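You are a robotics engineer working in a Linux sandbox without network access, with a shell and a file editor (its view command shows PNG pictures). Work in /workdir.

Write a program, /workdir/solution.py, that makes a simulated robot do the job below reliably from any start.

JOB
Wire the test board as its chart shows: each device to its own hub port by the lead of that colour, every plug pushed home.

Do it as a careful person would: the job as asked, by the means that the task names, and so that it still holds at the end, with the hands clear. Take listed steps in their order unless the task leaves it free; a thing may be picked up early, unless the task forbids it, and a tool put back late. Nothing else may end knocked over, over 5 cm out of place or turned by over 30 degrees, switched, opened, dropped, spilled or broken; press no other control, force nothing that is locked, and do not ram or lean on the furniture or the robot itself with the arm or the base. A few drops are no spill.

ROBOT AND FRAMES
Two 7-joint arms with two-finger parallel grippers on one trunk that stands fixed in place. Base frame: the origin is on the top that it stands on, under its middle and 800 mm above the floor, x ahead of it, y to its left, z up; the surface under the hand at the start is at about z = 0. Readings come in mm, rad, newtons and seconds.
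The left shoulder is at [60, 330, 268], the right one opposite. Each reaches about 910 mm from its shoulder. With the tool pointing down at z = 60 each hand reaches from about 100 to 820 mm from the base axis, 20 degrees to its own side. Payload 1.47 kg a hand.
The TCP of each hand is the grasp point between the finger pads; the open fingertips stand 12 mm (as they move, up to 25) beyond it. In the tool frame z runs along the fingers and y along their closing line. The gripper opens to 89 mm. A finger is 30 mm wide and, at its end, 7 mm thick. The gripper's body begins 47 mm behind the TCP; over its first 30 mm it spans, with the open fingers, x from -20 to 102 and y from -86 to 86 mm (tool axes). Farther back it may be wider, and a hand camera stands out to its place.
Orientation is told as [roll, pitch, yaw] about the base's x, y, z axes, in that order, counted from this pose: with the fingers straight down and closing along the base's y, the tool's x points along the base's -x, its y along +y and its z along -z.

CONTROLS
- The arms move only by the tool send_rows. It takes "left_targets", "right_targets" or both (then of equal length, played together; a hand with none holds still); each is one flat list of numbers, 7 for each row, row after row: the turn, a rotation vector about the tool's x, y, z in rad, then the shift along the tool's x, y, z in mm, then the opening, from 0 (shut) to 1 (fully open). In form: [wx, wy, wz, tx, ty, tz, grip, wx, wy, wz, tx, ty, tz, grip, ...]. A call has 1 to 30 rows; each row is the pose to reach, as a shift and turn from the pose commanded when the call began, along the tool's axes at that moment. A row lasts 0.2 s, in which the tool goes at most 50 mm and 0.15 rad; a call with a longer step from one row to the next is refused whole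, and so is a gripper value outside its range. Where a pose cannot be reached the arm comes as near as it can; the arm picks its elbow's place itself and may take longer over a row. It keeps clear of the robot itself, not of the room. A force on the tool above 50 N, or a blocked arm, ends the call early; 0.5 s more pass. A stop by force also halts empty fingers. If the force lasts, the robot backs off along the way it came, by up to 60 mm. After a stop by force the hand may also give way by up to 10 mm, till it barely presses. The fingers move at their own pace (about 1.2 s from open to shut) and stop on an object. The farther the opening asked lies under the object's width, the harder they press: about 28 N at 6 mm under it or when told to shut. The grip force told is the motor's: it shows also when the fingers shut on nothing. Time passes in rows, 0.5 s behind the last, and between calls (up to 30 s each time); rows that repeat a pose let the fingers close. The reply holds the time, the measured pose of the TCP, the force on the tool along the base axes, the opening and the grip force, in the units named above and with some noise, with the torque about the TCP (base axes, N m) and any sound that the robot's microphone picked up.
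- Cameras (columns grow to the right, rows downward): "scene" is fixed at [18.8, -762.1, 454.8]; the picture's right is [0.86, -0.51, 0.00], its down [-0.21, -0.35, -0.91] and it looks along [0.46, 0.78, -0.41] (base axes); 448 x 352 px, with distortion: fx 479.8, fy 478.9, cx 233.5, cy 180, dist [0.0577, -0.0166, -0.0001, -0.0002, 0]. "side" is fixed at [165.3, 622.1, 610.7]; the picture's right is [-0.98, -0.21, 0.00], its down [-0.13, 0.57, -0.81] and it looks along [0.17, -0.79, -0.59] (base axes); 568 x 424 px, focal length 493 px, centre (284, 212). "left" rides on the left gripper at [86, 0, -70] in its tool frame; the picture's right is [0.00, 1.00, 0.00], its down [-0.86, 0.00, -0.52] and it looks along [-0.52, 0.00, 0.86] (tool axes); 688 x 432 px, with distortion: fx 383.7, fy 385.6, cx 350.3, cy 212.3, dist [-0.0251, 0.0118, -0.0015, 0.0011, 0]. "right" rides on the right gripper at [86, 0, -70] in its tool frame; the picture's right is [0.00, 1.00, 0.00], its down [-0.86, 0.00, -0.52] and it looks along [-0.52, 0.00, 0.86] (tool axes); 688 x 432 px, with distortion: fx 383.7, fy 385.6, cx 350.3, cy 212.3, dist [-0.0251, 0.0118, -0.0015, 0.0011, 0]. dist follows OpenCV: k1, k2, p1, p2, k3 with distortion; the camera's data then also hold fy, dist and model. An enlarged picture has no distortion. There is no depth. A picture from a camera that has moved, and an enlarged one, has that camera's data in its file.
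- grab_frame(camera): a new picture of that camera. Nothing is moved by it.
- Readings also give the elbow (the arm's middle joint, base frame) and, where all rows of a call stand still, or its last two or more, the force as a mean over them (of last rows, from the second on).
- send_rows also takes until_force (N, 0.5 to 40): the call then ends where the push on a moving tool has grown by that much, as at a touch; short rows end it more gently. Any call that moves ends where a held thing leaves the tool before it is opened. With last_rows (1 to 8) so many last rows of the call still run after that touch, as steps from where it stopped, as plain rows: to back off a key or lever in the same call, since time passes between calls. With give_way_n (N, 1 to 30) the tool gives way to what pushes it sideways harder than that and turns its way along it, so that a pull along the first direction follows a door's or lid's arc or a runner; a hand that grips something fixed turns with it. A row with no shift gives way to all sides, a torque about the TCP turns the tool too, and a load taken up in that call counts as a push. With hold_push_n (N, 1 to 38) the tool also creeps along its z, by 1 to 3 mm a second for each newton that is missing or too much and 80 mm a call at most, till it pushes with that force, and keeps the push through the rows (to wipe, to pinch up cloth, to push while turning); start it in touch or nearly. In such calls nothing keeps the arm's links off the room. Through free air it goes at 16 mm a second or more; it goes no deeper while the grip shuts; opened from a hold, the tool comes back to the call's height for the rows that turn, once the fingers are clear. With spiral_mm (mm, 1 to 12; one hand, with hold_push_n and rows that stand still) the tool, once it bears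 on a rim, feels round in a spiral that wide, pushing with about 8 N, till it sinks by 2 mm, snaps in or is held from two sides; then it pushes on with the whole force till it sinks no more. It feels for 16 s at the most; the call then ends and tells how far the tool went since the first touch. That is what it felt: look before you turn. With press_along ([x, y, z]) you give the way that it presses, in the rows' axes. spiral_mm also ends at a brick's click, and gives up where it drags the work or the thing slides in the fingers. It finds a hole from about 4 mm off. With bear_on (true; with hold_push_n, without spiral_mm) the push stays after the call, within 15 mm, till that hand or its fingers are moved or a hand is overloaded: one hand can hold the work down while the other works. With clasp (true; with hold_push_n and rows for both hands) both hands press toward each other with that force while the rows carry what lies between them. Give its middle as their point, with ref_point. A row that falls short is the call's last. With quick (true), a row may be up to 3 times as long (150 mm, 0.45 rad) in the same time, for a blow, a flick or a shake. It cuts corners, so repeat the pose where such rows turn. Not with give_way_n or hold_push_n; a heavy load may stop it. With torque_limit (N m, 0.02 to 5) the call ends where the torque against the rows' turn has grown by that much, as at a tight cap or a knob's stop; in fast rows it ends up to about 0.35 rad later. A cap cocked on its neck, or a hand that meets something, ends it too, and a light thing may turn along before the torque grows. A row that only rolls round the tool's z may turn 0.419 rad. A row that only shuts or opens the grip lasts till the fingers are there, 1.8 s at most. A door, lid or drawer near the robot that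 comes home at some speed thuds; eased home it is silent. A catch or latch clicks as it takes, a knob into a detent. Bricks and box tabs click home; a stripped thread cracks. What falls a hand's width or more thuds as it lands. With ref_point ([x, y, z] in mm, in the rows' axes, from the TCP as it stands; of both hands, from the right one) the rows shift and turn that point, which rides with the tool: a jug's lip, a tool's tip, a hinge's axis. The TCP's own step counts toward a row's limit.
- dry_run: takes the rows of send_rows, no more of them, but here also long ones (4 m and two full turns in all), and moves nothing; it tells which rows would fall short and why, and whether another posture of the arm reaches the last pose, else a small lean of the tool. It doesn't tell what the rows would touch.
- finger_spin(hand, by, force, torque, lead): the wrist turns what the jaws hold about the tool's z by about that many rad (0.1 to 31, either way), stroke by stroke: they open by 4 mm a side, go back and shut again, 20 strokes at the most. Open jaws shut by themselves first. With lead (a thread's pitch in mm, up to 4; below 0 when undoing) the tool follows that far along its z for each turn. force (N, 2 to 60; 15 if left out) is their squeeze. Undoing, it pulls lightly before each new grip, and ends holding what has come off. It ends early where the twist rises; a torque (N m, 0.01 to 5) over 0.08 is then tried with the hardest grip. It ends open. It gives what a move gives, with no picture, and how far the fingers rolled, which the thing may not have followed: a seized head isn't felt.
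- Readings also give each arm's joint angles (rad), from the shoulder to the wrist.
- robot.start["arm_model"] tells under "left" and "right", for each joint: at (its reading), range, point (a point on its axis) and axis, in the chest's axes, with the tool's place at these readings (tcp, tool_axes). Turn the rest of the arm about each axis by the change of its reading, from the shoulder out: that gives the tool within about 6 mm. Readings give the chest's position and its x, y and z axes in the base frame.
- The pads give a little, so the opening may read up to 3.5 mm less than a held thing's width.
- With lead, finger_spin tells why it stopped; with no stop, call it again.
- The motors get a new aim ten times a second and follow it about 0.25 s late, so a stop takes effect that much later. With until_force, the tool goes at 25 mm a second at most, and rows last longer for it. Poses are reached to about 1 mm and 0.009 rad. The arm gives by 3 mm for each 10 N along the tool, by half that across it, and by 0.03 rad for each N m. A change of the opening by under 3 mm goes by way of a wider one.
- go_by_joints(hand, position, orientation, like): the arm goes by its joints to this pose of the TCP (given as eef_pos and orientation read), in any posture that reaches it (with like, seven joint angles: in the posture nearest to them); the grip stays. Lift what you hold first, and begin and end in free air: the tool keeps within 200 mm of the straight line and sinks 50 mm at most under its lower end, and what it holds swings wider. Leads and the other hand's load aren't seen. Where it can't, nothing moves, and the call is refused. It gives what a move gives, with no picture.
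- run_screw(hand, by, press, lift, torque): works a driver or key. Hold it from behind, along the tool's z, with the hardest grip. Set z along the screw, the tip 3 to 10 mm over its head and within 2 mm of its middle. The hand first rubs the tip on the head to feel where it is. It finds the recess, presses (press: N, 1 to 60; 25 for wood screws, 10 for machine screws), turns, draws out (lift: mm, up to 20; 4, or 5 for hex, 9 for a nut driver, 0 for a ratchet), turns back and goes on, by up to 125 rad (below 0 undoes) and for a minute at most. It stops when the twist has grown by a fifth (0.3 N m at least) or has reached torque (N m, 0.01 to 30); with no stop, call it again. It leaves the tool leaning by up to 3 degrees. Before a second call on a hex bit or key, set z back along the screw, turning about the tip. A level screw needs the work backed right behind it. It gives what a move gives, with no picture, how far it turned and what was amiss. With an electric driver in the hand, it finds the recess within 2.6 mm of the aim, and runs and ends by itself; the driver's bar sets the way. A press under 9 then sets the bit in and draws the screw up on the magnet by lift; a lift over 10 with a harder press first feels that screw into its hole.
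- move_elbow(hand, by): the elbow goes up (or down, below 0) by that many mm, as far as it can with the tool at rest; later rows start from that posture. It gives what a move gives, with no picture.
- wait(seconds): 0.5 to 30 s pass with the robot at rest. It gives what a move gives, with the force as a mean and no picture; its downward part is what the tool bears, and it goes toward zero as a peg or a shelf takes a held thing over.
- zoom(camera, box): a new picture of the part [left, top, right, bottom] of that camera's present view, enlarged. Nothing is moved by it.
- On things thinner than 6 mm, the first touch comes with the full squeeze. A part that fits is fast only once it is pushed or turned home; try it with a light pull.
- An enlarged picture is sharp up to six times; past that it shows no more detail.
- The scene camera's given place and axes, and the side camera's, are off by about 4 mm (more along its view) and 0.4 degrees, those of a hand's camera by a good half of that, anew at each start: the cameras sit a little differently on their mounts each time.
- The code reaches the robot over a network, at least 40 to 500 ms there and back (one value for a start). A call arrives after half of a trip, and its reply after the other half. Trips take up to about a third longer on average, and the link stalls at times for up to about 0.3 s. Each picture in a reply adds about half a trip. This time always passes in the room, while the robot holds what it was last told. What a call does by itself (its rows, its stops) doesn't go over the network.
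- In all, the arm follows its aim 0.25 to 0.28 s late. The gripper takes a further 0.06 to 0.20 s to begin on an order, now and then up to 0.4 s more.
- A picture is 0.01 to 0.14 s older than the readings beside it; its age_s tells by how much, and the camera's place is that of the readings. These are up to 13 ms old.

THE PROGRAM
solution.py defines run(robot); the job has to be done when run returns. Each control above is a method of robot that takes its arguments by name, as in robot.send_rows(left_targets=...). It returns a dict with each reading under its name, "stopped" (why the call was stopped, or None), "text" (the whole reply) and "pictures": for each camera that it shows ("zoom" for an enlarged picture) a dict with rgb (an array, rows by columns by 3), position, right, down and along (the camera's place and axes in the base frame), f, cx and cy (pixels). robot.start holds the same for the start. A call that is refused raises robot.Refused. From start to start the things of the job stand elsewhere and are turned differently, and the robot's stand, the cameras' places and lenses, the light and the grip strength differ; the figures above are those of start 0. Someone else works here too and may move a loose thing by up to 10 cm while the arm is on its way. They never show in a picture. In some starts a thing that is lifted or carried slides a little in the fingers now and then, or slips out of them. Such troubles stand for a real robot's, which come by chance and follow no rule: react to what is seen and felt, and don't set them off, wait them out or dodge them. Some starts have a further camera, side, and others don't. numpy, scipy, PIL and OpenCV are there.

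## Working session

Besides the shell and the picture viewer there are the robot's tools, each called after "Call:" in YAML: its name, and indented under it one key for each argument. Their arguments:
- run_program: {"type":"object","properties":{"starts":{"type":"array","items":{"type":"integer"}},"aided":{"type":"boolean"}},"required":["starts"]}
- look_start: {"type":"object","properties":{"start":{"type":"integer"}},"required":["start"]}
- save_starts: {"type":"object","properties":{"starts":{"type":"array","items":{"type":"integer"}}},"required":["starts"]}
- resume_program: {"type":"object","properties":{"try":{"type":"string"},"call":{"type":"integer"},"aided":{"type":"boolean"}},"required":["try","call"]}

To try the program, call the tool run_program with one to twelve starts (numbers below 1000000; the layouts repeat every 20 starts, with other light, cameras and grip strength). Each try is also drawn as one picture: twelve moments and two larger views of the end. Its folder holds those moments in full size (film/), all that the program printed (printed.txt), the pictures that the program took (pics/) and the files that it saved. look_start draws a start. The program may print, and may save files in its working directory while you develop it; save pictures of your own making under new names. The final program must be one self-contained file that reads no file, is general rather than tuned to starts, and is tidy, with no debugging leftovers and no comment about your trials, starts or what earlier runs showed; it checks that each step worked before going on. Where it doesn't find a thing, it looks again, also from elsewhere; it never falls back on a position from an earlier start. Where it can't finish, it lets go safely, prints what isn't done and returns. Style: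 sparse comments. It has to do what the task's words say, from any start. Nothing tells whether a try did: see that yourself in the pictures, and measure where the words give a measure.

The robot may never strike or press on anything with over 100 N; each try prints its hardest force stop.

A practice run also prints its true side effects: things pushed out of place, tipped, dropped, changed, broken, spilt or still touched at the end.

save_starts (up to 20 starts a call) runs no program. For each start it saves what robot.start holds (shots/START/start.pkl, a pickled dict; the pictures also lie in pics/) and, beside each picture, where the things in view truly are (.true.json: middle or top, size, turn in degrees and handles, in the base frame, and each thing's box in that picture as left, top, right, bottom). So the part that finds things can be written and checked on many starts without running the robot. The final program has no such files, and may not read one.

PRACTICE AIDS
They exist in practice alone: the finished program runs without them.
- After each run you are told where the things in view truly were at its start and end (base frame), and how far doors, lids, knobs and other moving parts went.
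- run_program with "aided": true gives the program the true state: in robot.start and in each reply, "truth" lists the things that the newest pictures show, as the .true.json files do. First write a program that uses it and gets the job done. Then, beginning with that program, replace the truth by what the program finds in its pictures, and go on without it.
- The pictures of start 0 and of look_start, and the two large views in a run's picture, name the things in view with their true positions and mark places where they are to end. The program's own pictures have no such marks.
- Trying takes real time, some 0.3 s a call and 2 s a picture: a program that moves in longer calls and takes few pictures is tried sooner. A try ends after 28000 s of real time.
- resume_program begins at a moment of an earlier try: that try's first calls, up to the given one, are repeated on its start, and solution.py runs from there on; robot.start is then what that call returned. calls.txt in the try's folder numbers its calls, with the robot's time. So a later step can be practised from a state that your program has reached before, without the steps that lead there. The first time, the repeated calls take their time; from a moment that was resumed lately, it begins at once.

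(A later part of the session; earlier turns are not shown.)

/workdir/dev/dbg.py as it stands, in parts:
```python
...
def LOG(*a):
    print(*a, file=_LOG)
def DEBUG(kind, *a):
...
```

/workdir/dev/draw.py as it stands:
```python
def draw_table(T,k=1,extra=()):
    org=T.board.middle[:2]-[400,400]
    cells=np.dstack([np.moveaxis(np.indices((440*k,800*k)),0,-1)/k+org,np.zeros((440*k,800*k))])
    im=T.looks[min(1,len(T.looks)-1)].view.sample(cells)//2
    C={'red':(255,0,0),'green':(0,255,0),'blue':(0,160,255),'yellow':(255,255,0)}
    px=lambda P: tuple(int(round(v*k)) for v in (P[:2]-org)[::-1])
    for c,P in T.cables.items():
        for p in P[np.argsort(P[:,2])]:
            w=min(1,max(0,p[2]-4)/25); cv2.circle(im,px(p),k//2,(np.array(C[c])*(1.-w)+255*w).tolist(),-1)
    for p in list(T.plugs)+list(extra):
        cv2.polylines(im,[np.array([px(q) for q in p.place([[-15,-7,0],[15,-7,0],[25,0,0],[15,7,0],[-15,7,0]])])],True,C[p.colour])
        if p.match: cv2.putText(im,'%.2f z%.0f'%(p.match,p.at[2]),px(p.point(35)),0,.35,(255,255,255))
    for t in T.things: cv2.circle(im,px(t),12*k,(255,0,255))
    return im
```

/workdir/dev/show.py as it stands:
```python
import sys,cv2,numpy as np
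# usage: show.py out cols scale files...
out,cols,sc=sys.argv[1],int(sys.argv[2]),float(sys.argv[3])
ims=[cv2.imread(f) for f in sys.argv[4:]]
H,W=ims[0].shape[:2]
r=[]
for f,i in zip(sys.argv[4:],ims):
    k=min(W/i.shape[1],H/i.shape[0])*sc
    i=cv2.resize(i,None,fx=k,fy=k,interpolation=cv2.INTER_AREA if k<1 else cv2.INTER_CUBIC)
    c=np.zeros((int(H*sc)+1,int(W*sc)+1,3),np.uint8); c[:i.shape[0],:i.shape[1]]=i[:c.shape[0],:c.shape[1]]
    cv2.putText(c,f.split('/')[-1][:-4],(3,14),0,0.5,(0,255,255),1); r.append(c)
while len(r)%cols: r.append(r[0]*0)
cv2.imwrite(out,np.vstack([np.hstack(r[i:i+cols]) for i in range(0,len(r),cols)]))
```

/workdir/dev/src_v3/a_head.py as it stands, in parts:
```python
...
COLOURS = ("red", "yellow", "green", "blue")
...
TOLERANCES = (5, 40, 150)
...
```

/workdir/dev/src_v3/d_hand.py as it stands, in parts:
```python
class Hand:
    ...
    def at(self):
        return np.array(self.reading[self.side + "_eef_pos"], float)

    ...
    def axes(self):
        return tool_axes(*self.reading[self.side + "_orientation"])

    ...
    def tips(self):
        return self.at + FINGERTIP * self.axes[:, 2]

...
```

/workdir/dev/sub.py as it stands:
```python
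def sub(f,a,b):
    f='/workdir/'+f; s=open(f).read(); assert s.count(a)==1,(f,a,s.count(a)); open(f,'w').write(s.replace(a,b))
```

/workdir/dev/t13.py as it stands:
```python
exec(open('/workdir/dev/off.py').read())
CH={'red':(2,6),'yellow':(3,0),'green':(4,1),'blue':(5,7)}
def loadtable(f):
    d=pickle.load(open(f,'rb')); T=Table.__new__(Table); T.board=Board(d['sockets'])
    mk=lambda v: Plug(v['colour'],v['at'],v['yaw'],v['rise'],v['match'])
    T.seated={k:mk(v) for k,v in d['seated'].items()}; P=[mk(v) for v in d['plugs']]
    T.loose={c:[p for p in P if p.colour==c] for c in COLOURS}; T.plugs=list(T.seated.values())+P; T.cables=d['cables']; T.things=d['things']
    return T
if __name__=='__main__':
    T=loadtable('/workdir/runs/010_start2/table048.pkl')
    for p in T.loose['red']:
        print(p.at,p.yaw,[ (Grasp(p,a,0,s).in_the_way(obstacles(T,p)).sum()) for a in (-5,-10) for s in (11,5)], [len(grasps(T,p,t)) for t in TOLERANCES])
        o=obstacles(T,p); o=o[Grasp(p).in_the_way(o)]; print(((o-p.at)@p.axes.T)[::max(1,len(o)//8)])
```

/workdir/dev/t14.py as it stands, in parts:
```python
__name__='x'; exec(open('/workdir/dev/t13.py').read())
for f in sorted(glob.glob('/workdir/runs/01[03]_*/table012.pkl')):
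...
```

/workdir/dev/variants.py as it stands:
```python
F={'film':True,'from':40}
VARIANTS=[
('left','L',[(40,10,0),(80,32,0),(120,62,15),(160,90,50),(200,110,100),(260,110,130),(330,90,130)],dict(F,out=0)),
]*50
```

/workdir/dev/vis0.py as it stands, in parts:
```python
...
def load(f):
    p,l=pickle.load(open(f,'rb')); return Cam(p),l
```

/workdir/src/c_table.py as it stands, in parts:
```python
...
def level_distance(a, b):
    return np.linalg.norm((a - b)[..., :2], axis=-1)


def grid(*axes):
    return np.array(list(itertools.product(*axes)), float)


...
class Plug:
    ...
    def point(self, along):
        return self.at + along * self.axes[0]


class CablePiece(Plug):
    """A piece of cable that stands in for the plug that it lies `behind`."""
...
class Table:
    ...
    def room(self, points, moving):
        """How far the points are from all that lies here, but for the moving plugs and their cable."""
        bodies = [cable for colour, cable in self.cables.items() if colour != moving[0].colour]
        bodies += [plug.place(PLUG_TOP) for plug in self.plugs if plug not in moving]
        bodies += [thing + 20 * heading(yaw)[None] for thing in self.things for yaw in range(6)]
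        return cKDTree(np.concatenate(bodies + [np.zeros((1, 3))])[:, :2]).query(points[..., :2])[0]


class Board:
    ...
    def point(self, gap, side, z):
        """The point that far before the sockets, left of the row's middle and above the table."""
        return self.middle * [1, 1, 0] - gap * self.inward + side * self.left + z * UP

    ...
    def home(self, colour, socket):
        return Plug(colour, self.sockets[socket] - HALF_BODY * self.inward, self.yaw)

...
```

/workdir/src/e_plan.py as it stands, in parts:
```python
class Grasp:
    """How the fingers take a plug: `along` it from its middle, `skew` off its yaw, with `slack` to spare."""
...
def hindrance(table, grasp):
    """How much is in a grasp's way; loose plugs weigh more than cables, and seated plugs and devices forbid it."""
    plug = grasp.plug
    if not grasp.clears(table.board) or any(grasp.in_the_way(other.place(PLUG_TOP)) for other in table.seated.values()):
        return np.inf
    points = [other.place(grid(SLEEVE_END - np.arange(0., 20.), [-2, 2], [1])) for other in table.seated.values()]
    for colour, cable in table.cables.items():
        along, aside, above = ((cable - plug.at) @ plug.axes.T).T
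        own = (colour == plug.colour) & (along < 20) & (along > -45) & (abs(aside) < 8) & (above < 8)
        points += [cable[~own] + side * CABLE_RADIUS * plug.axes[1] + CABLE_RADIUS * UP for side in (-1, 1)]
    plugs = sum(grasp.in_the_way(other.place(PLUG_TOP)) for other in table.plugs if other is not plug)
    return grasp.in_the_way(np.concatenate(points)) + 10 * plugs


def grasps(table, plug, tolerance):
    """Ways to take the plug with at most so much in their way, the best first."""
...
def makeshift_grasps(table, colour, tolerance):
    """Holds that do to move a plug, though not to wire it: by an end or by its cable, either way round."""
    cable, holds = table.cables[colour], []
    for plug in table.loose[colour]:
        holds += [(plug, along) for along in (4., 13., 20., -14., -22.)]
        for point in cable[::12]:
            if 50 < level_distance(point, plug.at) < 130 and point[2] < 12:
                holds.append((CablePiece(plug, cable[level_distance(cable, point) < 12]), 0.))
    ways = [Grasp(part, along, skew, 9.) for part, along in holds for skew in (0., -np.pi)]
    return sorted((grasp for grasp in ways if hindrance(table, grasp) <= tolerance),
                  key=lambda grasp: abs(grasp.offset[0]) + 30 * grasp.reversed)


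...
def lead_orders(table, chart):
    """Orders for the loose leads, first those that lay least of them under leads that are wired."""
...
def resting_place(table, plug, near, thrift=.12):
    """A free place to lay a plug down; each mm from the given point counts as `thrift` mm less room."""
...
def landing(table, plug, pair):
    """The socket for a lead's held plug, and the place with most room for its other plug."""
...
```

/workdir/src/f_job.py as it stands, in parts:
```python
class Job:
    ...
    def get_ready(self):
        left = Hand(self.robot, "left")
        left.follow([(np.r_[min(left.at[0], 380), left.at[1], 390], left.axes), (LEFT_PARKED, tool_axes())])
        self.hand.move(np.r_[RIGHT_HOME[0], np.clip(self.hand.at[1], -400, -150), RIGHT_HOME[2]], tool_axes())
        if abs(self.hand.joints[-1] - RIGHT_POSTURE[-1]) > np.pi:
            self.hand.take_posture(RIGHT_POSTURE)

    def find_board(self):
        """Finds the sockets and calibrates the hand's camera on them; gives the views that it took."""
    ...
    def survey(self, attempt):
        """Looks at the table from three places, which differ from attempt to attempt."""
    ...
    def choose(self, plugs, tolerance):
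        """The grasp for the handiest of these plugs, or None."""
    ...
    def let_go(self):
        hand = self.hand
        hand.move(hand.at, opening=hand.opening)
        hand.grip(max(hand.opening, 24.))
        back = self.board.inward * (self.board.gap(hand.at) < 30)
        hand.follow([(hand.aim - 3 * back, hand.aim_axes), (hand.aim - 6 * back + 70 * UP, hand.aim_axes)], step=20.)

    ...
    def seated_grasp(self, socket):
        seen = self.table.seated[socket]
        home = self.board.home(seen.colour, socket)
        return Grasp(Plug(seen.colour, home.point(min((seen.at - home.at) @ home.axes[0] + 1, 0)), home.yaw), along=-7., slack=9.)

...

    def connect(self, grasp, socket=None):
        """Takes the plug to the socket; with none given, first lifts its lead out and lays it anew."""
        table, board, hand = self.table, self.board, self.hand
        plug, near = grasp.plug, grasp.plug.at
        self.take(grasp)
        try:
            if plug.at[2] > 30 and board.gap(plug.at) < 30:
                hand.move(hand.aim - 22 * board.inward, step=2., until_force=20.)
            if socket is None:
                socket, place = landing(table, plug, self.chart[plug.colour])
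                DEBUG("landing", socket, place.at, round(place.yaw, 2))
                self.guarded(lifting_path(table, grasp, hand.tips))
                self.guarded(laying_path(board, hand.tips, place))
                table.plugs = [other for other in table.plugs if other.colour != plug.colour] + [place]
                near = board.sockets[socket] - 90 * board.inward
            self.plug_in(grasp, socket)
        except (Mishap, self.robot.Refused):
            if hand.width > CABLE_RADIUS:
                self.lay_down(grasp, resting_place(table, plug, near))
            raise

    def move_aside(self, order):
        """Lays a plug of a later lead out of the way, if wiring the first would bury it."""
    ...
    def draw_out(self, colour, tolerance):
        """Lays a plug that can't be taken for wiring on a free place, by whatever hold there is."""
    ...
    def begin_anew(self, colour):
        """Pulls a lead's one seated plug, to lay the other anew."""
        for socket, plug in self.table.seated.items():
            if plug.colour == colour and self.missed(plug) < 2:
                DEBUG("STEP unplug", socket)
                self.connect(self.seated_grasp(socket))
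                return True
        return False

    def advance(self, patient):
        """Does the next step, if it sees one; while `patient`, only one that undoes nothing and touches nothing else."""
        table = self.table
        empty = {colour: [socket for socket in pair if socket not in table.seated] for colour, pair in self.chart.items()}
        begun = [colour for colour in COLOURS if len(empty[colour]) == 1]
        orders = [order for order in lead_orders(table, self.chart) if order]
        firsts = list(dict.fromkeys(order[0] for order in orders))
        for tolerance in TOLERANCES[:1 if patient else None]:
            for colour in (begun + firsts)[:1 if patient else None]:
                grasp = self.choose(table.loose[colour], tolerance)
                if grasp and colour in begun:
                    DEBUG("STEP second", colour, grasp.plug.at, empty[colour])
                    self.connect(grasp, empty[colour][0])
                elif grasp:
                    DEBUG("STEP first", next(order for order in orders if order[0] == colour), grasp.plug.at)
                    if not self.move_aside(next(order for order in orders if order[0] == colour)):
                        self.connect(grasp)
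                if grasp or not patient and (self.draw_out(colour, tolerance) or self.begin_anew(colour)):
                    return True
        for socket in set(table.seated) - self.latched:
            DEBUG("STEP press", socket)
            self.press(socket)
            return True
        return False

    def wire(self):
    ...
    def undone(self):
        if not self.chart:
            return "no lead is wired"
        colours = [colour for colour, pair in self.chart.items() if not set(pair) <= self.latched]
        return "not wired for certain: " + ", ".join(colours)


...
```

```bash
cd /workdir && cat > /tmp/p2.py <<'EOF'
exec(open('/workdir/dev/sub.py').read())
f='src/f_job.py'
s=open(f).read()
a=s.index('''        begun = [colour for colour in COLOURS if len(empty''');b=s.index('''        for socket in set(table.seated) - self.latched:''')
s=s[:a]+'''        plans = {colour: [colour] for colour in COLOURS if len(empty[colour]) == 1}
        for order in filter(None, lead_orders(table, self.chart)):
            plans.setdefault(order[0], order)
        options = [(tolerance, *plan) for tolerance in TOLERANCES for plan in plans.items()]
        for tolerance, colour, order in options[:1] if patient else options:
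            grasp = self.choose(table.loose[colour], tolerance)
            DEBUG("STEP", "first" if len(empty[colour]) == 2 else "second", tuple(order), grasp.plug.at if grasp else None)
            if grasp and not self.move_aside(order):
                self.connect(grasp, empty[colour])
            if grasp or not patient and (self.draw_out(colour, tolerance) or self.begin_anew(colour)):
                return True
'''+s[b:]
open(f,'w').write(s)
sub(f,'''    def connect(self, grasp, socket=None):
        """Takes the plug to the socket; with none given, first lifts its lead out and lays it anew."""
''','''    def connect(self, grasp, sockets):
        """Takes the plug to one of the sockets; where it is to be a lead's first, the lead is lifted and laid anew."""
''')
sub(f,'''        plug, near = grasp.plug, grasp.plug.at
''','''        plug, near, socket = grasp.plug, grasp.plug.at, sockets[0]
''')
sub(f,'''            if socket is None:
                socket, place = landing(table, plug, self.chart[plug.colour])''','''            if len(sockets) > 1:
                socket, place = landing(table, plug, sockets)''')
sub(f,"self.connect(self.seated_grasp(socket))","self.connect(self.seated_grasp(socket), self.chart[colour])")
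sub('dev/t13.py',"T.things=d['things']","T.things=d['things']; T.arcs=[(a,b) for a,b in itertools.combinations(T.seated,2) if T.seated[a].colour==T.seated[b].colour]")
EOF
python3 /tmp/p2.py && python3 dev/build.py dev && cat > dev/t16.py <<'EOF'
import time
src=open('/workdir/dev/t13.py').read().split("if __name__")[0]; exec(src)
for f,c in (('014_start136/table036','green'),('014_start136/table044','green'),('014_start136/table055','green'),('014_start136/table040','green'),('014_start138/table044','yellow'),('014_start129/table036','green')):
    T=loadtable('/workdir/runs/%s.pkl'%f)
    t=time.time(); W=makeshift_grasps(T,c,5)
    print(f,[[len(grasps(T,p,t)) for t in TOLERANCES] for p in T.loose[c]],len(W),'%.1fs'%(time.time()-t))
    for g in W[:4]:
        pl=resting_place(T,g.plug,g.plug.point(g.plug.behind))
        print('    ',type(g.plug).__name__,g.tips.round(),round(g.yaw,2),g.offset[0].round(),g.reversed,'->',pl.at.round(),round(pl.yaw,2))
EOF
python3 dev/t16.py; grep -n "STEP first ('green',)" -B12 runs/014_start136/log.txt | grep -E "pic|STEP" | head -3;  grep -n "STEP first ('yellow', 'green')" -B14 runs/014_start136/log.txt | grep -E "mv|pic|STEP" | cut -c1-60; grep -n "" runs/014_start136/calls.txt | sed -n '136,152p;196,222p' | cut -c1-60 | tr '\n' ';'
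```

```text
1225 lines
014_start136/table036 [[0, 0, 1], [0, 0, 0]] 8 1.0s
     CablePiece [160. -12.   0.] 0.23 -126.0 False -> [285.  60.   7.] 0.38
     CablePiece [160. -12.   0.] 0.23 -127.0 False -> [285.  60.   7.] 0.38
     CablePiece [158. -13.   0.] 0.22 -128.0 False -> [285.  60.   7.] 0.37
     CablePiece [158. -13.   0.] 0.22 -128.0 False -> [285.  60.   7.] 0.37
014_start136/table044 [[0, 0, 0], [0, 0, 0]] 94 1.0s
     CablePiece [193. -55.   0.] 0.38 -100.0 False -> [255. 100.   7.] 0.5
     CablePiece [192. -55.   0.] 0.39 -101.0 False -> [255. 100.   7.] 0.5
     CablePiece [188. -57.   0.] 0.43 -105.0 False -> [255. 100.   7.] 0.5
     CablePiece [179.  -8.   0.] 0.07 -107.0 False -> [255. 100.   7.] 0.49
014_start136/table055 [[0, 0, 1]] 32 0.5s
     CablePiece [184.  -7.   0.] 0.05 -101.0 False -> [255. 109.   7.] 0.5
     CablePiece [182.  -7.   0.] 0.05 -103.0 False -> [255. 109.   7.] 0.5
     CablePiece [181.  -7.   0.] 0.05 -105.0 False -> [255. 109.   7.] 0.5
     CablePiece [180.  -7.   0.] 0.05 -106.0 False -> [255. 109.   7.] 0.5
014_start136/table040 [[12, 12, 12]] 64 0.5s
     Plug [291. -12.   6.] -1.44 4.0 False -> [315. -13.   7.] -0.5
     Plug [292. -21.   6.] -1.44 13.0 False -> [315. -13.   7.] -0.5
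     Plug [289.   6.   6.] -1.44 -14.0 False -> [315. -13.   7.] -0.5
     Plug [293. -28.   6.] -1.44 20.0 False -> [315. -13.   7.] -0.5
014_start138/table044 [[0, 0, 1], [0, 0, 2]] 85 0.9s
     Plug [ 323. -365.    6.] -1.76 13.0 False -> [ 284. -369.    7.] -0.5
     Plug [ 357. -364.    6.] -1.23 13.0 False -> [ 254. -336.    7.] -0.5
     Plug [ 321. -372.    6.] -1.76 20.0 False -> [ 284. -369.    7.] -0.5
     Plug [ 360. -370.    6.] -1.23 20.0 False -> [ 254. -336.    7.] -0.5
014_start129/table036 [[10, 11, 12], [12, 12, 12]] 266 1.0s
     Plug [277.  42.   6.] 0.26 4.0 False -> [274.  20.   7.] 0.12
     Plug [264.  73.   6.] 0.0 4.0 False -> [264. 101.   7.] 0.18
     Plug [286.  45.   6.] 0.26 13.0 False -> [274.  20.   7.] 0.12
     Plug [273.  73.   6.] 0.0 13.0 False -> [264. 101.   7.] 0.18
309-   pic 46 None [ 1.25 -0.41 -0.28  2.02  0.01  1.61 -2.15] cpu 48.8
311-   pic 47 None [ 1.2   0.28 -0.32  1.27  0.3   1.77 -2.22] cpu 48.9
321:STEP first ('green',) [285.24  -0.06   7.  ]
224-   mv 397.5 r [ 220.  -110.7  370. ] rpy [0.   0.15 0.  
225-   pic 35 None [ 1.92 -0.87 -0.62  2.14 -0.32  1.77 -1.7
227-   mv 401.8 r [ 280.  -280.7  370. ] rpy [ 0.01  0.27 -0
228-   pic 36 None [ 0.85 -0.7  -0.44  2.14 -0.14  1.89 -2.6
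238:STEP first ('yellow', 'green') [ 354.35 -435.96    7.  ]
136:136 366.5 s grab_frame;137:137 367.7 s send_rows;138:138 370.1 s send_rows;139:139 371.5 s send_rows;140:140 373.3 s send_rows;141:141 382.1 s send_rows;142:142 383.7 s send_rows;143:143 386.0 s send_rows;144:144 388.2 s send_rows;145:145 389.2 s send_rows;146:146 390.8 s send_rows;147:147 392.6 s send_rows;148:148 395.1 s send_rows;149:149 395.4 s grab_frame;150:150 397.5 s send_rows;151:151 397.7 s grab_frame;152:152 400.0 s go_by_joints;196:196 547.3 s send_rows;197:197 547.5 s grab_frame;198:198 549.5 s send_rows;199:199 549.7 s grab_frame;200:200 553.0 s send_rows;201:201 553.4 s grab_frame;202:202 555.5 s send_rows;203:203 555.8 s grab_frame;204:204 557.8 s send_rows;205:205 558.1 s grab_frame;206:206 560.3 s dry_run;207:207 563.1 s send_rows;208:208 563.5 s grab_frame;209:209 564.9 s send_rows;210:210 567.2 s send_rows;211:211 568.6 s send_rows;212:212 569.5 s send_rows;213:213 570.7 s send_rows;214:214 572.5 s send_rows;215:215 574.9 s send_rows;216:216 575.2 s grab_frame;217:217 577.2 s send_rows;218:218 577.5 s grab_frame;219:219 579.7 s send_rows;220:220 579.9 s grab_frame;221:221 582.5 s dry_run;222:222 585.5 s send_rows;
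```

```bash
cd /workdir && cat > dev/t17.py <<'EOF'
src=open('/workdir/dev/t13.py').read().split("if __name__")[0]; exec(src)
T=loadtable('/workdir/runs/014_start136/table036.pkl'); C=T.cables['green']
print([(p.at.round(),round(p.yaw,2)) for p in T.loose['green']])
for x in range(120,270,10):
    c=C[(C[:,0]>=x)&(C[:,0]<x+10)]
    print(x,len(c),np.unique(np.round(c[:,1]/3)*3), np.unique(c[:,2].round(),return_counts=True))
p=T.loose['green'][0]
for pt in C[::40]:
    d=level_distance(pt,p.at)
    if 50<d<130:
        pc=CablePiece(p,C[level_distance(C,pt)<12]); g=Grasp(pc,0,0,9.); print(pt.round(),pc.at.round(),round(pc.yaw,2),hindrance(T,g))
EOF
python3 dev/t17.py
```

```text
[(array([286., -20.,  10.]), np.float64(0.4)), (array([285.,   0.,   7.]), np.float64(0.12))]
120 107 [-78. -75. -15.] (array([2., 4., 6.]), array([19, 66, 22]))
130 99 [-75. -15.] (array([2., 4., 6., 8.]), array([14, 46, 37,  2]))
140 104 [-75. -72. -15.] (array([2., 4., 6., 8.]), array([ 8, 46, 48,  2]))
150 112 [-72. -69. -15. -12.] (array([2., 4., 6., 8.]), array([ 4, 34, 60, 14]))
160 119 [-69. -66. -63. -12.  -9.] (array([4., 6., 8.]), array([20, 59, 40]))
170 122 [-66. -63. -60.  -9.] (array([ 4.,  6.,  8., 10.]), array([13, 47, 54,  8]))
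180 118 [-60. -57.  -9.] (array([ 4.,  6.,  8., 10.]), array([ 1, 23, 67, 27]))
190 111 [-57. -54. -51.  -9.] (array([ 4.,  6.,  8., 10.]), array([ 1, 17, 56, 37]))
200 112 [-51. -48.  -9.  -6.] (array([ 6.,  8., 10., 12.]), array([15, 38, 53,  6]))
210 114 [-51. -48. -45.  -9.  -6.] (array([ 6.,  8., 10., 12.]), array([10, 43, 52,  9]))
220 108 [-48. -45. -42.  -6.] (array([ 6.,  8., 10., 12.]), array([ 7, 51, 47,  3]))
230 108 [-42. -39.  -6.  -3.] (array([ 6.,  8., 10., 12.]), array([ 6, 53, 47,  2]))
240 97 [-39. -36. -33.  -6.  -3.] (array([ 6.,  8., 10.]), array([13, 62, 22]))
250 93 [-36. -33. -30.  -3.] (array([ 6.,  8., 10.]), array([15, 69,  9]))
260 12 [-30.] (array([6., 8.]), array([4, 8]))
[172.  -9.   6.] [172. -10.   2.] 0.13 37.4
[184.  -9.   8.] [184.  -9.   2.] 0.05 96.8
[196.  -8.  10.] [196.  -8.   2.] 0.07 167.2
[209.  -8.  10.] [209.  -7.   2.] 0.08 215.6
[222.  -7.  10.] [222.  -7.   2.] 0.08 202.4
[234.  -6.   8.] [234.  -6.   2.] 0.09 140.8
[161. -12.   6.] [161. -12.   2.] 0.24 4.4
[175. -62.   8.] [175. -62.   2.] 0.41 37.4
[186.  -9.   8.] [186.  -9.   2.] 0.05 112.2
[202. -51.  10.] [202. -52.   2.] 0.3 160.6
[219. -46.  10.] [219. -47.   2.] 0.3 209.0
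[231.  -5.  10.] [231.  -6.   2.] 0.08 165.0
[160. -13.   6.] [160. -12.   2.] 0.23 2.2
[167. -10.   6.] [167. -11.   2.] 0.2 17.6
[174.  -9.   4.] [174. -10.   2.] 0.1 46.2
[182. -60.  10.] [182. -59.   2.] 0.42 61.6
[189. -57.   8.] [189. -56.   2.] 0.4 101.2
[197. -53.   6.] [197. -53.   2.] 0.34 143.0
[203.  -8.   6.] [203.  -8.   2.] 0.07 204.6
[211. -49.   6.] [210. -49.   2.] 0.26 184.8
[217.  -7.  10.] [218.  -7.   2.] 0.07 211.2
[226. -45.   8.] [226. -44.   2.] 0.35 184.8
[234. -41.  10.] [234. -41.   2.] 0.39 160.6
```

```bash
cd /workdir && cat > /tmp/p3.py <<'EOF'
exec(open('/workdir/dev/sub.py').read())
sub('src/e_plan.py','''        along, aside, above = ((cable - plug.at) @ plug.axes.T).T
        own = (colour == plug.colour) & (along < 20) & (along > -45) & (abs(aside) < 8) & (above < 8)
''','''        along, aside, _ = ((cable - plug.at) @ plug.axes.T).T
        own = (colour == plug.colour) & (along < 20) & (along > -45) & (abs(aside) < 8)
''')
EOF
python3 /tmp/p3.py && python3 dev/build.py dev && python3 dev/t16.py | head -12; ls dev/variants.py; sed -n 1,30p dev/build.py; grep -n "" runs/014_start138/calls.txt | sed -n '190,204p' | cut -c1-60 | tr '\n' ';'
```

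```text
1225 lines
014_start136/table036 [[0, 0, 1], [0, 0, 0]] 286 0.9s
     CablePiece [240. -39.   0.] 0.39 -50.0 False -> [255.  52.   7.] 0.5
     CablePiece [238. -40.   0.] 0.39 -52.0 False -> [255.  52.   7.] 0.5
     CablePiece [233.  -6.   0.] 0.09 -53.0 False -> [285.  60.   7.] 0.37
     CablePiece [232.  -6.   0.] 0.09 -53.0 False -> [255.  52.   7.] 0.39
014_start136/table044 [[0, 0, 0], [0, 0, 0]] 268 1.0s
     CablePiece [239. -39.   0.] 0.38 -51.0 False -> [255. 100.   7.] 0.5
     CablePiece [238. -39.   0.] 0.38 -53.0 False -> [255. 100.   7.] 0.5
     CablePiece [230.  -4.   0.] 0.07 -55.0 False -> [255. 100.   7.] 0.5
     CablePiece [243. -37.   0.] 0.38 -57.0 False -> [255. 100.   7.] 0.5
014_start136/table055 [[0, 0, 1]] 142 0.6s
     CablePiece [230.  -4.   0.] 0.06 -56.0 False -> [255. 109.   7.] 0.5
dev/variants.py
import sys,glob,re
# build.py final | dev [tail]
src=''.join(open(f).read() for f in sorted(glob.glob('/workdir/src/*.py')))
if sys.argv[1]=='final':
    src=''.join(l for l in src.splitlines(True) if not l.strip().startswith('DEBUG('))
else:
    src+=open('/workdir/dev/dbg.py').read()+open('/workdir/dev/draw.py').read()
    for f in sys.argv[2:]: src+='\n\n'+open(f).read()
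compile(src,'solution','exec')
open('/workdir/solution.py','w').write(src); print(len(src.splitlines()),'lines')
190:190 503.0 s send_rows;191:191 505.5 s send_rows;192:192 505.6 s grab_frame;193:193 507.5 s send_rows;194:194 507.6 s grab_frame;195:195 511.3 s go_by_joints;196:196 513.0 s send_rows;197:197 513.1 s grab_frame;198:198 516.0 s send_rows;199:199 516.2 s grab_frame;200:200 518.2 s send_rows;201:201 518.3 s grab_frame;202:202 520.3 s send_rows;203:203 520.5 s grab_frame;204:204 523.1 s dry_run;
```

```bash
cd /workdir && cat dev/variants.py | head -40; cat > dev/res.py <<'EOF'
def run(robot):
    import glob, os, re
    start = re.search(r'start(\d+)', os.getcwd()).group(1)
    old = [d for d in sorted(glob.glob('/workdir/runs/*_start%s' % start)) if glob.glob(d + '/table*.pkl') and d != os.getcwd()][0]
    job = Job(robot)
    job.board = Board(_pickle.load(open(sorted(glob.glob(old + '/table*.pkl'))[0], 'rb'))['sockets'])
    job.hand.mount = _pickle.load(open(sorted(glob.glob(old + '/pic*.pkl'))[-1], 'rb'))['mount']
    job.chart = {'red':(2,6),'yellow':(3,0),'green':(4,1),'blue':(5,7)}
    try:
        job.survey(0); job.latched = set(job.table.seated)
        job.wire()
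        print("All four leads are wired as the chart shows, every plug pushed home.")
    except (Trouble, robot.Refused) as trouble:
        print(f"Stopped, {trouble}; {job.undone()}.")
EOF
python3 dev/build.py dev dev/res.py
```

```text
F={'film':True,'from':40}
VARIANTS=[
('left','L',[(40,10,0),(80,32,0),(120,62,15),(160,90,50),(200,110,100),(260,110,130),(330,90,130)],dict(F,out=0)),
]*50
1241 lines
```

Call:
resume_program:
  try: "014_start136"
  call: 199
  aided: true

```text
start 136: the program ran to its end; ended at 868 s after 146 calls; force stops 1, the hardest at 54 N; side effects: none; picture: runs/015_start136/film.png
truly, at the start (base frame, mm): green lead middle [153.0, 46.0, 4.0]; green plug middle [277.0, 87.0, 7.0], turned -86.0 degrees; green plug middle [282.0, 22.0, 7.0], turned -86.0 degrees; red lead middle [284.0, 88.0, 3.0]; red plug middle [414.0, 74.0, 7.0], turned -110.0 degrees; red plug middle [392.0, 14.0, 7.0], turned -110.0 degrees; blue lead middle [225.0, -97.0, 3.0]; blue plug middle [355.0, -111.0, 7.0], turned -111.0 degrees; blue plug middle [332.0, -171.0, 7.0], turned -111.0 degrees; yellow lead middle [174.0, -302.0, 3.0]; yellow plug middle [300.0, -268.0, 7.0], turned -89.0 degrees; yellow plug middle [301.0, -332.0, 7.0], turned -89.0 degrees; blue chip capsule middle [162.0, 165.0, 6.0], turned 180.0 degrees
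truly, at the end (base frame, mm): green lead middle [333.0, -52.0, 24.0]; green plug middle [439.0, 30.0, 40.0], turned 90.0 degrees; green plug middle [439.0, -129.0, 40.0], turned 90.0 degrees; red lead middle [329.0, -145.0, 29.0]; red plug middle [438.0, -250.0, 40.0], turned -90.0 degrees; red plug middle [439.0, -53.0, 40.0], turned 157.0 degrees; blue lead middle [319.0, -250.0, 20.0]; blue plug middle [438.0, -167.0, 41.0], turned -90.0 degrees; blue plug middle [439.0, -335.0, 40.0], turned -90.0 degrees; yellow lead middle [324.0, 20.0, 17.0]; yellow plug middle [439.0, 115.0, 40.0], turned -90.0 degrees; yellow plug middle [437.0, -90.0, 40.0], turned -93.0 degrees; carrier leaflet middle [449.0, 470.0, 133.0], turned -90.0 degrees
All four leads are wired as the chart shows, every plug pushed home.
```

```bash
cd /workdir && grep -E "STEP|take|MISHAP|landing" runs/015_start136/log.txt | cut -c1-150; grep -A12 "STEP draw" runs/015_start136/log.txt | cut -c1-200|head -14; python3 dev/show.py v/a.png 3 0.66 $(ls runs/015_start136/table*.png | tail -6)
```

```text
STEP second ('red',) None
STEP second ('red',) None
STEP draw red [307.42 -70.37   7.  ] -14 False
take Plug [302.9  -83.62  30.5 ] 1.24 -14.0 23.0
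STEP second ('red',) [ 293.86 -115.21    7.  ]
take Plug [ 291.36 -119.54   30.5 ] 1.05 -5.0 25.0
STEP first ('green',) None
STEP first ('green',) None
STEP draw green [284.95  -1.44   7.  ] 4 False
take Plug [288.94  -1.2   30.5 ] 0.06 4.0 23.0
STEP second ('yellow',) [335.51 103.84   7.  ]
take Plug [332.67  99.73  30.5 ] 0.96 -5.0 25.0
STEP first ('green',) [267.42  71.23   7.  ]
take Plug [262.74  69.47  30.5 ] 0.36 -5.0 19.0
landing 4 [354.97  19.24   7.  ] 0.52
STEP second ('green',) [314.15   6.5    7.  ]
take Plug [312.57   1.76  30.5 ] 1.25 -5.0 25.0
STEP draw red [307.42 -70.37   7.  ] -14 False
take Plug [302.9  -83.62  30.5 ] 1.24 -14.0 23.0
   mv 576.5 r [302.9 -83.6 125.5] rpy [0.   0.   1.24] err [ 0.9  0.5 -0.3] [-2.  0. -2.] F [ 0.   0.  -0.5] w 22.7  ['stops so far: 1, the hardest at 54 N']
   pic 10 None [ 2.06 -0.74 -1.23  2.57 -0.82  1.05 -2.96] cpu 13.6
close r 0.59 [ 0 -1  0] -72 -> r 0.70 [0 0 0] -71
   mv 577.9 r [302.8 -82.4  80.5] rpy [0.   0.   1.24] err [ 1.8 -0.4 -0.4] [-3.  4.  6.] F [0.2 0.8 0.4] w 22.7  ['stops so far: 1, the hardest at 54 N']
   mv 580.3 r [302.8 -82.4  42.5] rpy [0.   0.   1.25] err [-0.4 -0.3  2. ] [-2.  0. -4.] F [ 0.5 -0.7  0.5] w 22.7 {'until_force': 3.0} ['stops so far: 1, the hardest at 54 N']
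   mv 581.9 r [302.8 -82.4  30.5] rpy [-0.01 -0.    1.25] err [-0.6 -0.2  0. ] [ 6. -3. -2.] F [0.8 0.8 0.6] w 22.7 {'until_force': 3.0} ['stops so far: 1, the hardest at 54 N']
   mv 583.5 r [302.5 -82.5  30.5] rpy [-0.01 -0.    1.25] err [-0.3 -0.1  0. ] [ 2. -1.  0.] F [-1.3 -1.1  0.1] w 14.0  ['stops so far: 1, the hardest at 54 N']
   mv 589.0 r [ 282.3 -125.7   90.5] rpy [0.01 0.   0.5 ] err [-0.   0.4 -0.6] [-5.  3. -1.] F [-0.9 -0.4 -0.5] w 14.0 {'until_force': 7.0} ['stops so far: 1, the hardest at 54 N']
   mv 592.1 r [ 282.3 -125.7   31.5] rpy [ 0.  -0.   0.5] err [-0.  -0.1 -0.4] [ 0. -2.  1.] F [-0.8 -0.7 -0.3] w 14.0 {'until_force': 3.0} ['stops so far: 1, the hardest at 54 N']
   mv 593.1 r [ 282.3 -125.8   31.1] rpy [ 0.  -0.   0.5] err [0.  0.2 0.2] [-0. -3. -2.] F [ 0.1 -0.3 -0.7] w 14.0  ['stops so far: 1, the hardest at 54 N']
   mv 594.5 r [ 282.3 -125.7   31.2] rpy [ 0.  -0.   0.5] err [ 0.   0.2 -0.4] [-0. -1. -1.] F [-0.2 -0.9 -0.8] w 23.9  ['stops so far: 1, the hardest at 54 N']
--
```

View /workdir/v/a.png

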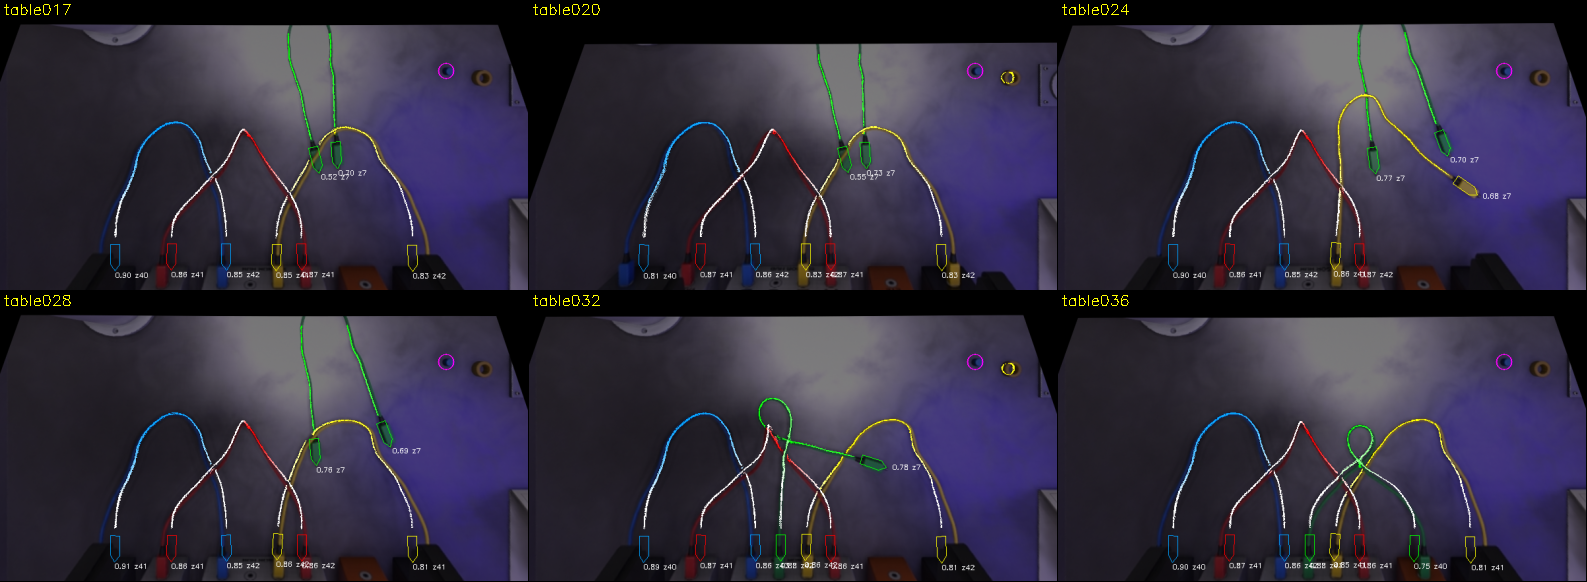

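```bash
cd /workdir && grep -E "seat\? yellow 0|seat\? red 2" runs/015_start136/log.txt | head -14; grep -A12 "STEP draw green" runs/015_start136/log.txt | cut -c1-170; grep -E "seat\? yellow 0" runs/014_start136/log.txt | sed -n 9,10p
```

```text
seat? red 2 -0.24 [  4.49 -38.14  -6.  ]
seat? yellow 0 0.82 [ 1.75 -0.12  1.5 ]
seat? red 2 -0.27 [  3.41 -37.7   -4.  ]
seat? yellow 0 0.83 [ 1.13 -0.5   1.88]
seat? red 2 -0.31 [ 10.17 -39.96 -13.5 ]
seat? yellow 0 0.84 [ 1.25 -0.25  1.5 ]
seat? red 2 -0.24 [  4.49 -38.14  -6.  ]
seat? yellow 0 0.82 [ 1.37 -0.24  1.38]
seat? red 2 0.87 [-0.62 -0.5  -0.25]
seat? yellow 0 0.83 [ 0.63 -0.38  1.25]
seat? red 2 0.87 [-0.75 -0.25  0.38]
seat? yellow 0 0.83 [ 0.38 -0.25  1.25]
seat? red 2 0.87 [-0.75 -0.25  0.75]
seat? yellow 0 -0.49 [ 10.93  53.16 -16.  ]
STEP draw green [284.95  -1.44   7.  ] 4 False
take Plug [288.94  -1.2   30.5 ] 0.06 4.0 23.0
   mv 664.2 r [288.9  -1.2 125.5] rpy [-0.    0.    0.06] err [ 0.7  1.6 -1.4] [ 2. -0. -1.] F [-1.1  0.4  0.5] w 22.5  ['stops so far: 1, the hardest at 54 N']
   pic 21 None [ 1.01 -0.07 -0.04  2.44 -0.01  0.77 -2.23] cpu 24.5
close g 0.73 [ 0 -2  0] 179 -> g 0.87 [ 1 -1  0] -179
   mv 665.7 r [289.6  -0.5  80.5] rpy [-0.   -0.    0.09] err [-0.4  1.2  2.3] [ 1. -2.  2.] F [-0.2 -0.2  0.5] w 22.5  ['stops so far: 1, the hardest at 54 N']
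   mv 668.1 r [289.6  -0.5  42.5] rpy [ 0.   -0.    0.09] err [ 2.2 -0.4 -0.6] [ 0. -2.  2.] F [-0.6  0.7 -0.1] w 22.5 {'until_force': 3.0} ['stops so far: 1, the hardest
   mv 669.5 r [289.6  -0.5  30.5] rpy [ 0.  -0.   0.1] err [-0.2  0.6  1. ] [-0. -4. -6.] F [-0.7  0.7  1.5] w 22.5 {'until_force': 3.0} ['stops so far: 1, the hardest at
   mv 671.1 r [289.5  -0.2  31. ] rpy [0.   0.01 0.1 ] err [0.  0.2 0.5] [ 0.  9. -3.] F [0.7 0.  0. ] w 14.1  ['stops so far: 1, the hardest at 54 N']
   mv 678.2 r [258.5 110.5  91.5] rpy [-0.   -0.01  0.37] err [ 12.  -39.2   3.3] [  4.  -5. 133.] F [ 4.3 -1.5 -0.9] w 14.1 {'until_force': 7.0} ['stops so far: 1, the h
   mv 681.8 r [270.5  71.3  32.5] rpy [ 0.01 -0.01  0.36] err [0.8 2.3 0.4] [-13.  -4.   8.] F [ 3.  -0.3  0.4] w 14.1 {'until_force': 3.0} ['stops so far: 1, the hardest
   mv 682.8 r [271.3  73.6  32.9] rpy [ 0.01 -0.01  0.36] err [-0.5 -0.2  0.8] [-0.  0. -0.] F [ 3.2 -0.5  0.6] w 14.1  ['stops so far: 1, the hardest at 54 N']
   mv 684.1 r [271.3  73.6  32.9] rpy [ 0.   -0.01  0.36] err [-0.1 -0.1  0.7] [ 7.  4. -4.] F [4.2 0.5 0.9] w 24.0  ['stops so far: 1, the hardest at 54 N']
seat? yellow 0 0.82 [ 1.75 -0.5   1.75]
seat? yellow 0 0.84 [ 1.5  -0.62  2.25]
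```

```bash
cd /workdir && cat > /tmp/p4.py <<'EOF'
exec(open('/workdir/dev/sub.py').read())
sub('src/e_plan.py','''    ways = [Grasp(part, along, skew, 9.) for part, along in holds for skew in (0., -np.pi)]
    return sorted((grasp for grasp in ways if hindrance(table, grasp) <= tolerance),
                  key=lambda grasp: abs(grasp.offset[0]) + 30 * grasp.reversed)
''','''
    def bother(grasp):
        trail = grasp.plug.place(grid(grasp.along - np.arange(15., 70., 5.), [0], [0]))
        crossed = table.room(trail, table.loose[colour]).min() < 6
        return abs(grasp.offset[0]) + 30 * grasp.reversed + 100 * crossed

    ways = [Grasp(part, along, skew, 9.) for part, along in holds for skew in (0., -np.pi)]
    return sorted((grasp for grasp in ways if hindrance(table, grasp) <= tolerance), key=bother)
''')
EOF
python3 /tmp/p4.py && cat > dev/x1.py <<'EOF'
def run(robot):
    import os, re
    start = int(re.search(r'start(\d+)', os.getcwd()).group(1))
    job = Job(robot)
    job.get_ready(); job.find_board()
    job.chart = {'red':(2,6),'yellow':(3,0),'green':(4,1),'blue':(5,7)}
    kinds = [lambda g: 50 < g.plug.behind < 65 and not g.reversed, lambda g: g.plug.behind > 115 and not g.reversed,
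             lambda g: g.along == 20 and not g.reversed, lambda g: g.along == -22 and not g.reversed,
             lambda g: g.along == 4 and g.reversed, lambda g: 50 < g.plug.behind < 80 and g.reversed]
    real = makeshift_grasps
    for i, colour in enumerate(('yellow', 'blue', 'red', 'green', 'blue', 'red')):
        job.survey(0)
        kind = kinds[(i + start) % 6]
        globals()['makeshift_grasps'] = lambda *a: [g for g in real(*a) if kind(g)][:12]
        try:
            LOG('KIND', (i + start) % 6, colour, job.draw_out(colour, 5))
        except Mishap as m:
            LOG('MISHAP', m); job.let_go()
    job.survey(0)
    print('done')
EOF
python3 dev/build.py dev dev/x1.py && python3 dev/t16.py | grep -A2 table044
```

```text
1252 lines
014_start136/table044 [[0, 0, 0], [0, 0, 0]] 268 1.6s
     CablePiece [239. -39.   0.] 0.38 -51.0 False -> [255. 100.   7.] 0.5
     CablePiece [238. -39.   0.] 0.38 -53.0 False -> [255. 100.   7.] 0.5
--
014_start138/table044 [[0, 0, 1], [0, 0, 2]] 97 1.1s
     Plug [ 323. -365.    6.] -1.76 13.0 False -> [ 284. -369.    7.] -0.5
     Plug [ 357. -364.    6.] -1.23 13.0 False -> [ 254. -336.    7.] -0.5
```

Call:
run_program:
  starts: [1,5,7]
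  aided: true

```text
start 1: the program ran to its end; ended at 190 s after 119 calls; force stops 0; side effects: none; picture: runs/016_start1/film.png
truly, at the start (base frame, mm): green lead middle [272.0, 147.0, 3.0]; green plug middle [395.0, 191.0, 7.0], turned -84.0 degrees; green plug middle [401.0, 127.0, 7.0], turned -84.0 degrees; red lead middle [224.0, -32.0, 3.0]; red plug middle [331.0, 43.0, 7.0], turned -69.0 degrees; red plug middle [354.0, -16.0, 7.0], turned -69.0 degrees; blue lead middle [216.0, -133.0, 3.0]; blue plug middle [345.0, -114.0, 7.0], turned -96.0 degrees; blue plug middle [339.0, -178.0, 7.0], turned -96.0 degrees; yellow lead middle [221.0, -325.0, 3.0]; yellow plug middle [329.0, -251.0, 7.0], turned -69.0 degrees; yellow plug middle [351.0, -311.0, 7.0], turned -69.0 degrees; blue chip capsule middle [162.0, 215.0, 6.0], turned 180.0 degrees; brass ballast ring middle [172.0, 265.0, 6.0], turned 180.0 degrees
truly, at the end (base frame, mm): green lead middle [272.0, 147.0, 3.0]; green plug middle [395.0, 191.0, 7.0], turned -84.0 degrees; green plug middle [401.0, 127.0, 7.0], turned -84.0 degrees; red lead middle [150.0, -54.0, 3.0]; red plug middle [263.0, -10.0, 7.0], turned -81.0 degrees; red plug middle [280.0, -33.0, 7.0], turned -74.0 degrees; blue lead middle [214.0, -134.0, 3.0]; blue plug middle [345.0, -114.0, 7.0], turned -96.0 degrees; blue plug middle [335.0, -171.0, 7.0], turned -93.0 degrees; yellow lead middle [229.0, -296.0, 21.0]; yellow plug middle [348.0, -239.0, 8.0], turned -151.0 degrees; yellow plug middle [352.0, -326.0, 7.0], turned -82.0 degrees; carrier leaflet middle [449.0, 520.0, 133.0], turned -90.0 degrees; red funnel insert middle [230.0, 445.0, 14.0], turned 180.0 degrees; numbered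 carrier body middle [168.0, 442.0, 15.0], turned -160.0 degrees; ribbed carrier foot middle [197.0, 510.0, 9.0], turned 180.0 degrees
done

start 5: the program ran to its end; ended at 207 s after 118 calls; force stops 0; side effects: none; picture: runs/016_start5/film.png
truly, at the start (base frame, mm): green lead middle [273.0, 91.0, 4.0]; green plug middle [369.0, 180.0, 7.0], turned -63.0 degrees; green plug middle [399.0, 123.0, 7.0], turned -61.0 degrees; red lead middle [261.0, 51.0, 4.0]; red plug middle [391.0, 64.0, 8.0], turned -100.0 degrees; red plug middle [381.0, 0.0, 7.0], turned -97.0 degrees; blue lead middle [227.0, -78.0, 3.0]; blue plug middle [357.0, -93.0, 7.0], turned -111.0 degrees; blue plug middle [334.0, -153.0, 7.0], turned -111.0 degrees; yellow lead middle [188.0, -228.0, 3.0]; yellow plug middle [317.0, -212.0, 7.0], turned -97.0 degrees; yellow plug middle [309.0, -276.0, 7.0], turned -97.0 degrees; blue chip capsule middle [162.0, 215.0, 6.0], turned 180.0 degrees
truly, at the end (base frame, mm): green lead middle [304.0, 72.0, 5.0]; green plug middle [376.0, 183.0, 7.0], turned -53.0 degrees; green plug middle [420.0, 132.0, 7.0], turned -42.0 degrees; red lead middle [246.0, 13.0, 21.0]; red plug middle [361.0, -42.0, 8.0], turned 161.0 degrees; red plug middle [368.0, -5.0, 7.0], turned 36.0 degrees; blue lead middle [163.0, -81.0, 3.0]; blue plug middle [275.0, -67.0, 7.0], turned -110.0 degrees; blue plug middle [297.0, -134.0, 7.0], turned -103.0 degrees; yellow lead middle [188.0, -228.0, 3.0]; yellow plug middle [317.0, -212.0, 7.0], turned -97.0 degrees; yellow plug middle [309.0, -276.0, 7.0], turned -97.0 degrees; carrier leaflet middle [449.0, 520.0, 133.0], turned -90.0 degrees; red funnel insert middle [230.0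, 445.0, 14.0], turned 180.0 degrees; numbered carrier body middle [168.0, 442.0, 15.0], turned -160.0 degrees; ribbed carrier foot middle [197.0, 510.0, 9.0], turned 180.0 degrees
done

start 7: the program ran to its end; ended at 244 s after 118 calls; force stops 0; side effects: none; picture: runs/016_start7/film.png
truly, at the start (base frame, mm): green lead middle [238.0, 77.0, 3.0]; green plug middle [341.0, 158.0, 7.0], turned -66.0 degrees; green plug middle [367.0, 99.0, 7.0], turned -66.0 degrees; red lead middle [259.0, -12.0, 3.0]; red plug middle [384.0, 28.0, 7.0], turned -87.0 degrees; red plug middle [388.0, -36.0, 7.0], turned -87.0 degrees; blue lead middle [235.0, -119.0, 3.0]; blue plug middle [359.0, -79.0, 7.0], turned -86.0 degrees; blue plug middle [363.0, -143.0, 7.0], turned -86.0 degrees; yellow lead middle [179.0, -217.0, 3.0]; yellow plug middle [309.0, -227.0, 7.0], turned -109.0 degrees; yellow plug middle [289.0, -288.0, 7.0], turned -109.0 degrees; blue chip capsule middle [162.0, 215.0, 6.0], turned 180.0 degrees; brass ballast ring middle [172.0, 265.0, 6.0], turned 180.0 degrees
truly, at the end (base frame, mm): green lead middle [238.0, 77.0, 3.0]; green plug middle [341.0, 158.0, 7.0], turned -66.0 degrees; green plug middle [367.0, 99.0, 7.0], turned -66.0 degrees; red lead middle [254.0, -41.0, 8.0]; red plug middle [373.0, 27.0, 7.0], turned -74.0 degrees; red plug middle [385.0, -86.0, 9.0], turned -96.0 degrees; blue lead middle [167.0, -140.0, 5.0]; blue plug middle [268.0, -74.0, 7.0], turned 128.0 degrees; blue plug middle [293.0, -161.0, 7.0], turned 73.0 degrees; yellow lead middle [245.0, -226.0, 5.0]; yellow plug middle [367.0, -254.0, 7.0], turned 85.0 degrees; yellow plug middle [303.0, -334.0, 7.0], turned 21.0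 degrees; carrier leaflet middle [449.0, 520.0, 133.0], turned -90.0 degrees; blue chip capsule middle [162.0, 215.0, 6.0], turned 180.0 degrees; brass ballast ring middle [172.0, 265.0, 6.0], turned 180.0 degrees; red funnel insert middle [230.0, 445.0, 14.0], turned 180.0 degrees
done
```

```bash
cd /workdir && for s in 1 5 7; do echo == $s; grep -E "STEP|MISHAP|KIND|stopped|fall short|reach" runs/016_start$s/log.txt | cut -c1-110; grep -E "mv" runs/016_start$s/log.txt | grep -oE "w [0-9.]+" | awk '$2<12' | uniq | tr '\n' ' '; done; python3 dev/show.py v/a.png 4 0.5 $(ls runs/016_start1/table*.png) runs/016_start1/table036.png $(ls runs/016_start5/table*.png) 2>&1 | tail -1; ls runs/016_start*/table*.png | tr '\n' ' '
```

```text
== 1
STEP draw yellow [ 239.67 -281.33    1.5 ] -116 False
   mv 48.8 r [ 239.7 -281.3   25. ] rpy [ 0.   -0.    0.21] err [0.4 0.6 0.2] [-2. -4. -4.] F [-0.8  0.2  0.5]
   mv 58.8 r [ 208.3 -305.8  206.1] rpy [0.   0.   0.17] err [24.2 19.7  8. ] [   0.   -0. -118.] F [ 0.  -0.5
   mv 61.2 r [ 232.5 -286.1   31.6] rpy [0.   0.   0.18] err [  0.2  -0.7 166.8] [-2.  2. -2.] F [ 0.7  0.8 -0
KIND 1 yellow True
STEP draw blue [ 338.87 -177.55    7.  ] 20 False
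KIND 2 blue True
STEP draw red [354.08 -15.22   7.  ] -22 False
KIND 3 red True
KIND 4 green False
KIND 5 blue False
STEP draw red [283.81  25.69   1.5 ] -51 False
KIND 0 red True
w 4 w 4.2 w 11 w 4.2 w 3 w 4.2 w 3.6 == 5
KIND 5 yellow False
STEP draw blue [310.24 -75.66   1.5 ] -50 False
   mv 61.5 r [310.2 -75.7  25. ] rpy [-0.    0.01 -0.38] err [-0.   0.2  0.5] [4. 5. 3.] F [-0.4 -0.2  1. ] w 
KIND 0 blue True
STEP draw red [274.7   84.01   1.5 ] -118 False
   mv 98.8 r [274.7  84.   25. ] rpy [0.   0.   0.01] err [1.  1.6 0.2] [ 0. -0. -6.] F [-0.2  0.5  1.2] w 13.
KIND 1 red True
STEP draw green [373.33 176.84   7.  ] 20 False
KIND 2 green True
STEP draw blue [285.84 -45.01   7.  ] -22 False
KIND 3 blue True
KIND 4 red False
w 3 w 3.5 w 4 w 3.5 == 7
STEP draw yellow [ 222.62 -195.59    1.5 ] -115 False
KIND 1 yellow True
STEP draw blue [ 364.8  -143.75    7.  ] 20 False
KIND 2 blue True
STEP draw red [389.5  -36.61   7.  ] -22 False
   mv 138.9 r [363.9 -30.9  30.2] rpy [0.   0.   0.13] err [ 1.9 -0.9 -1.1] [-0.  0.  0.] F [0.  1.1 0.2] w 14
KIND 3 red True
KIND 4 green False
STEP draw blue [308.85 -82.72   1.5 ] -52 True
KIND 5 blue True
STEP draw red [336.21 -37.47   1.5 ] -53 False
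KIND 0 red True
w 4.2 w 8 w 4.1 w 3.6 AttributeError: 'NoneType' object has no attribute 'shape'
runs/016_start1/table011.png runs/016_start1/table014.png runs/016_start1/table018.png runs/016_start1/table022.png runs/016_start1/table025.png runs/016_start1/table028.png runs/016_start1/table031.png runs/016_start5/table011.png runs/016_start5/table014.png runs/016_start5/table017.png runs/016_start5/table020.png runs/016_start5/table024.png runs/016_start5/table028.png runs/016_start5/table031.png runs/016_start7/table011.png runs/016_start7/table014.png runs/016_start7/table018.png runs/016_start7/table022.png runs/016_start7/table025.png runs/016_start7/table028.png runs/016_start7/table031.png 
```

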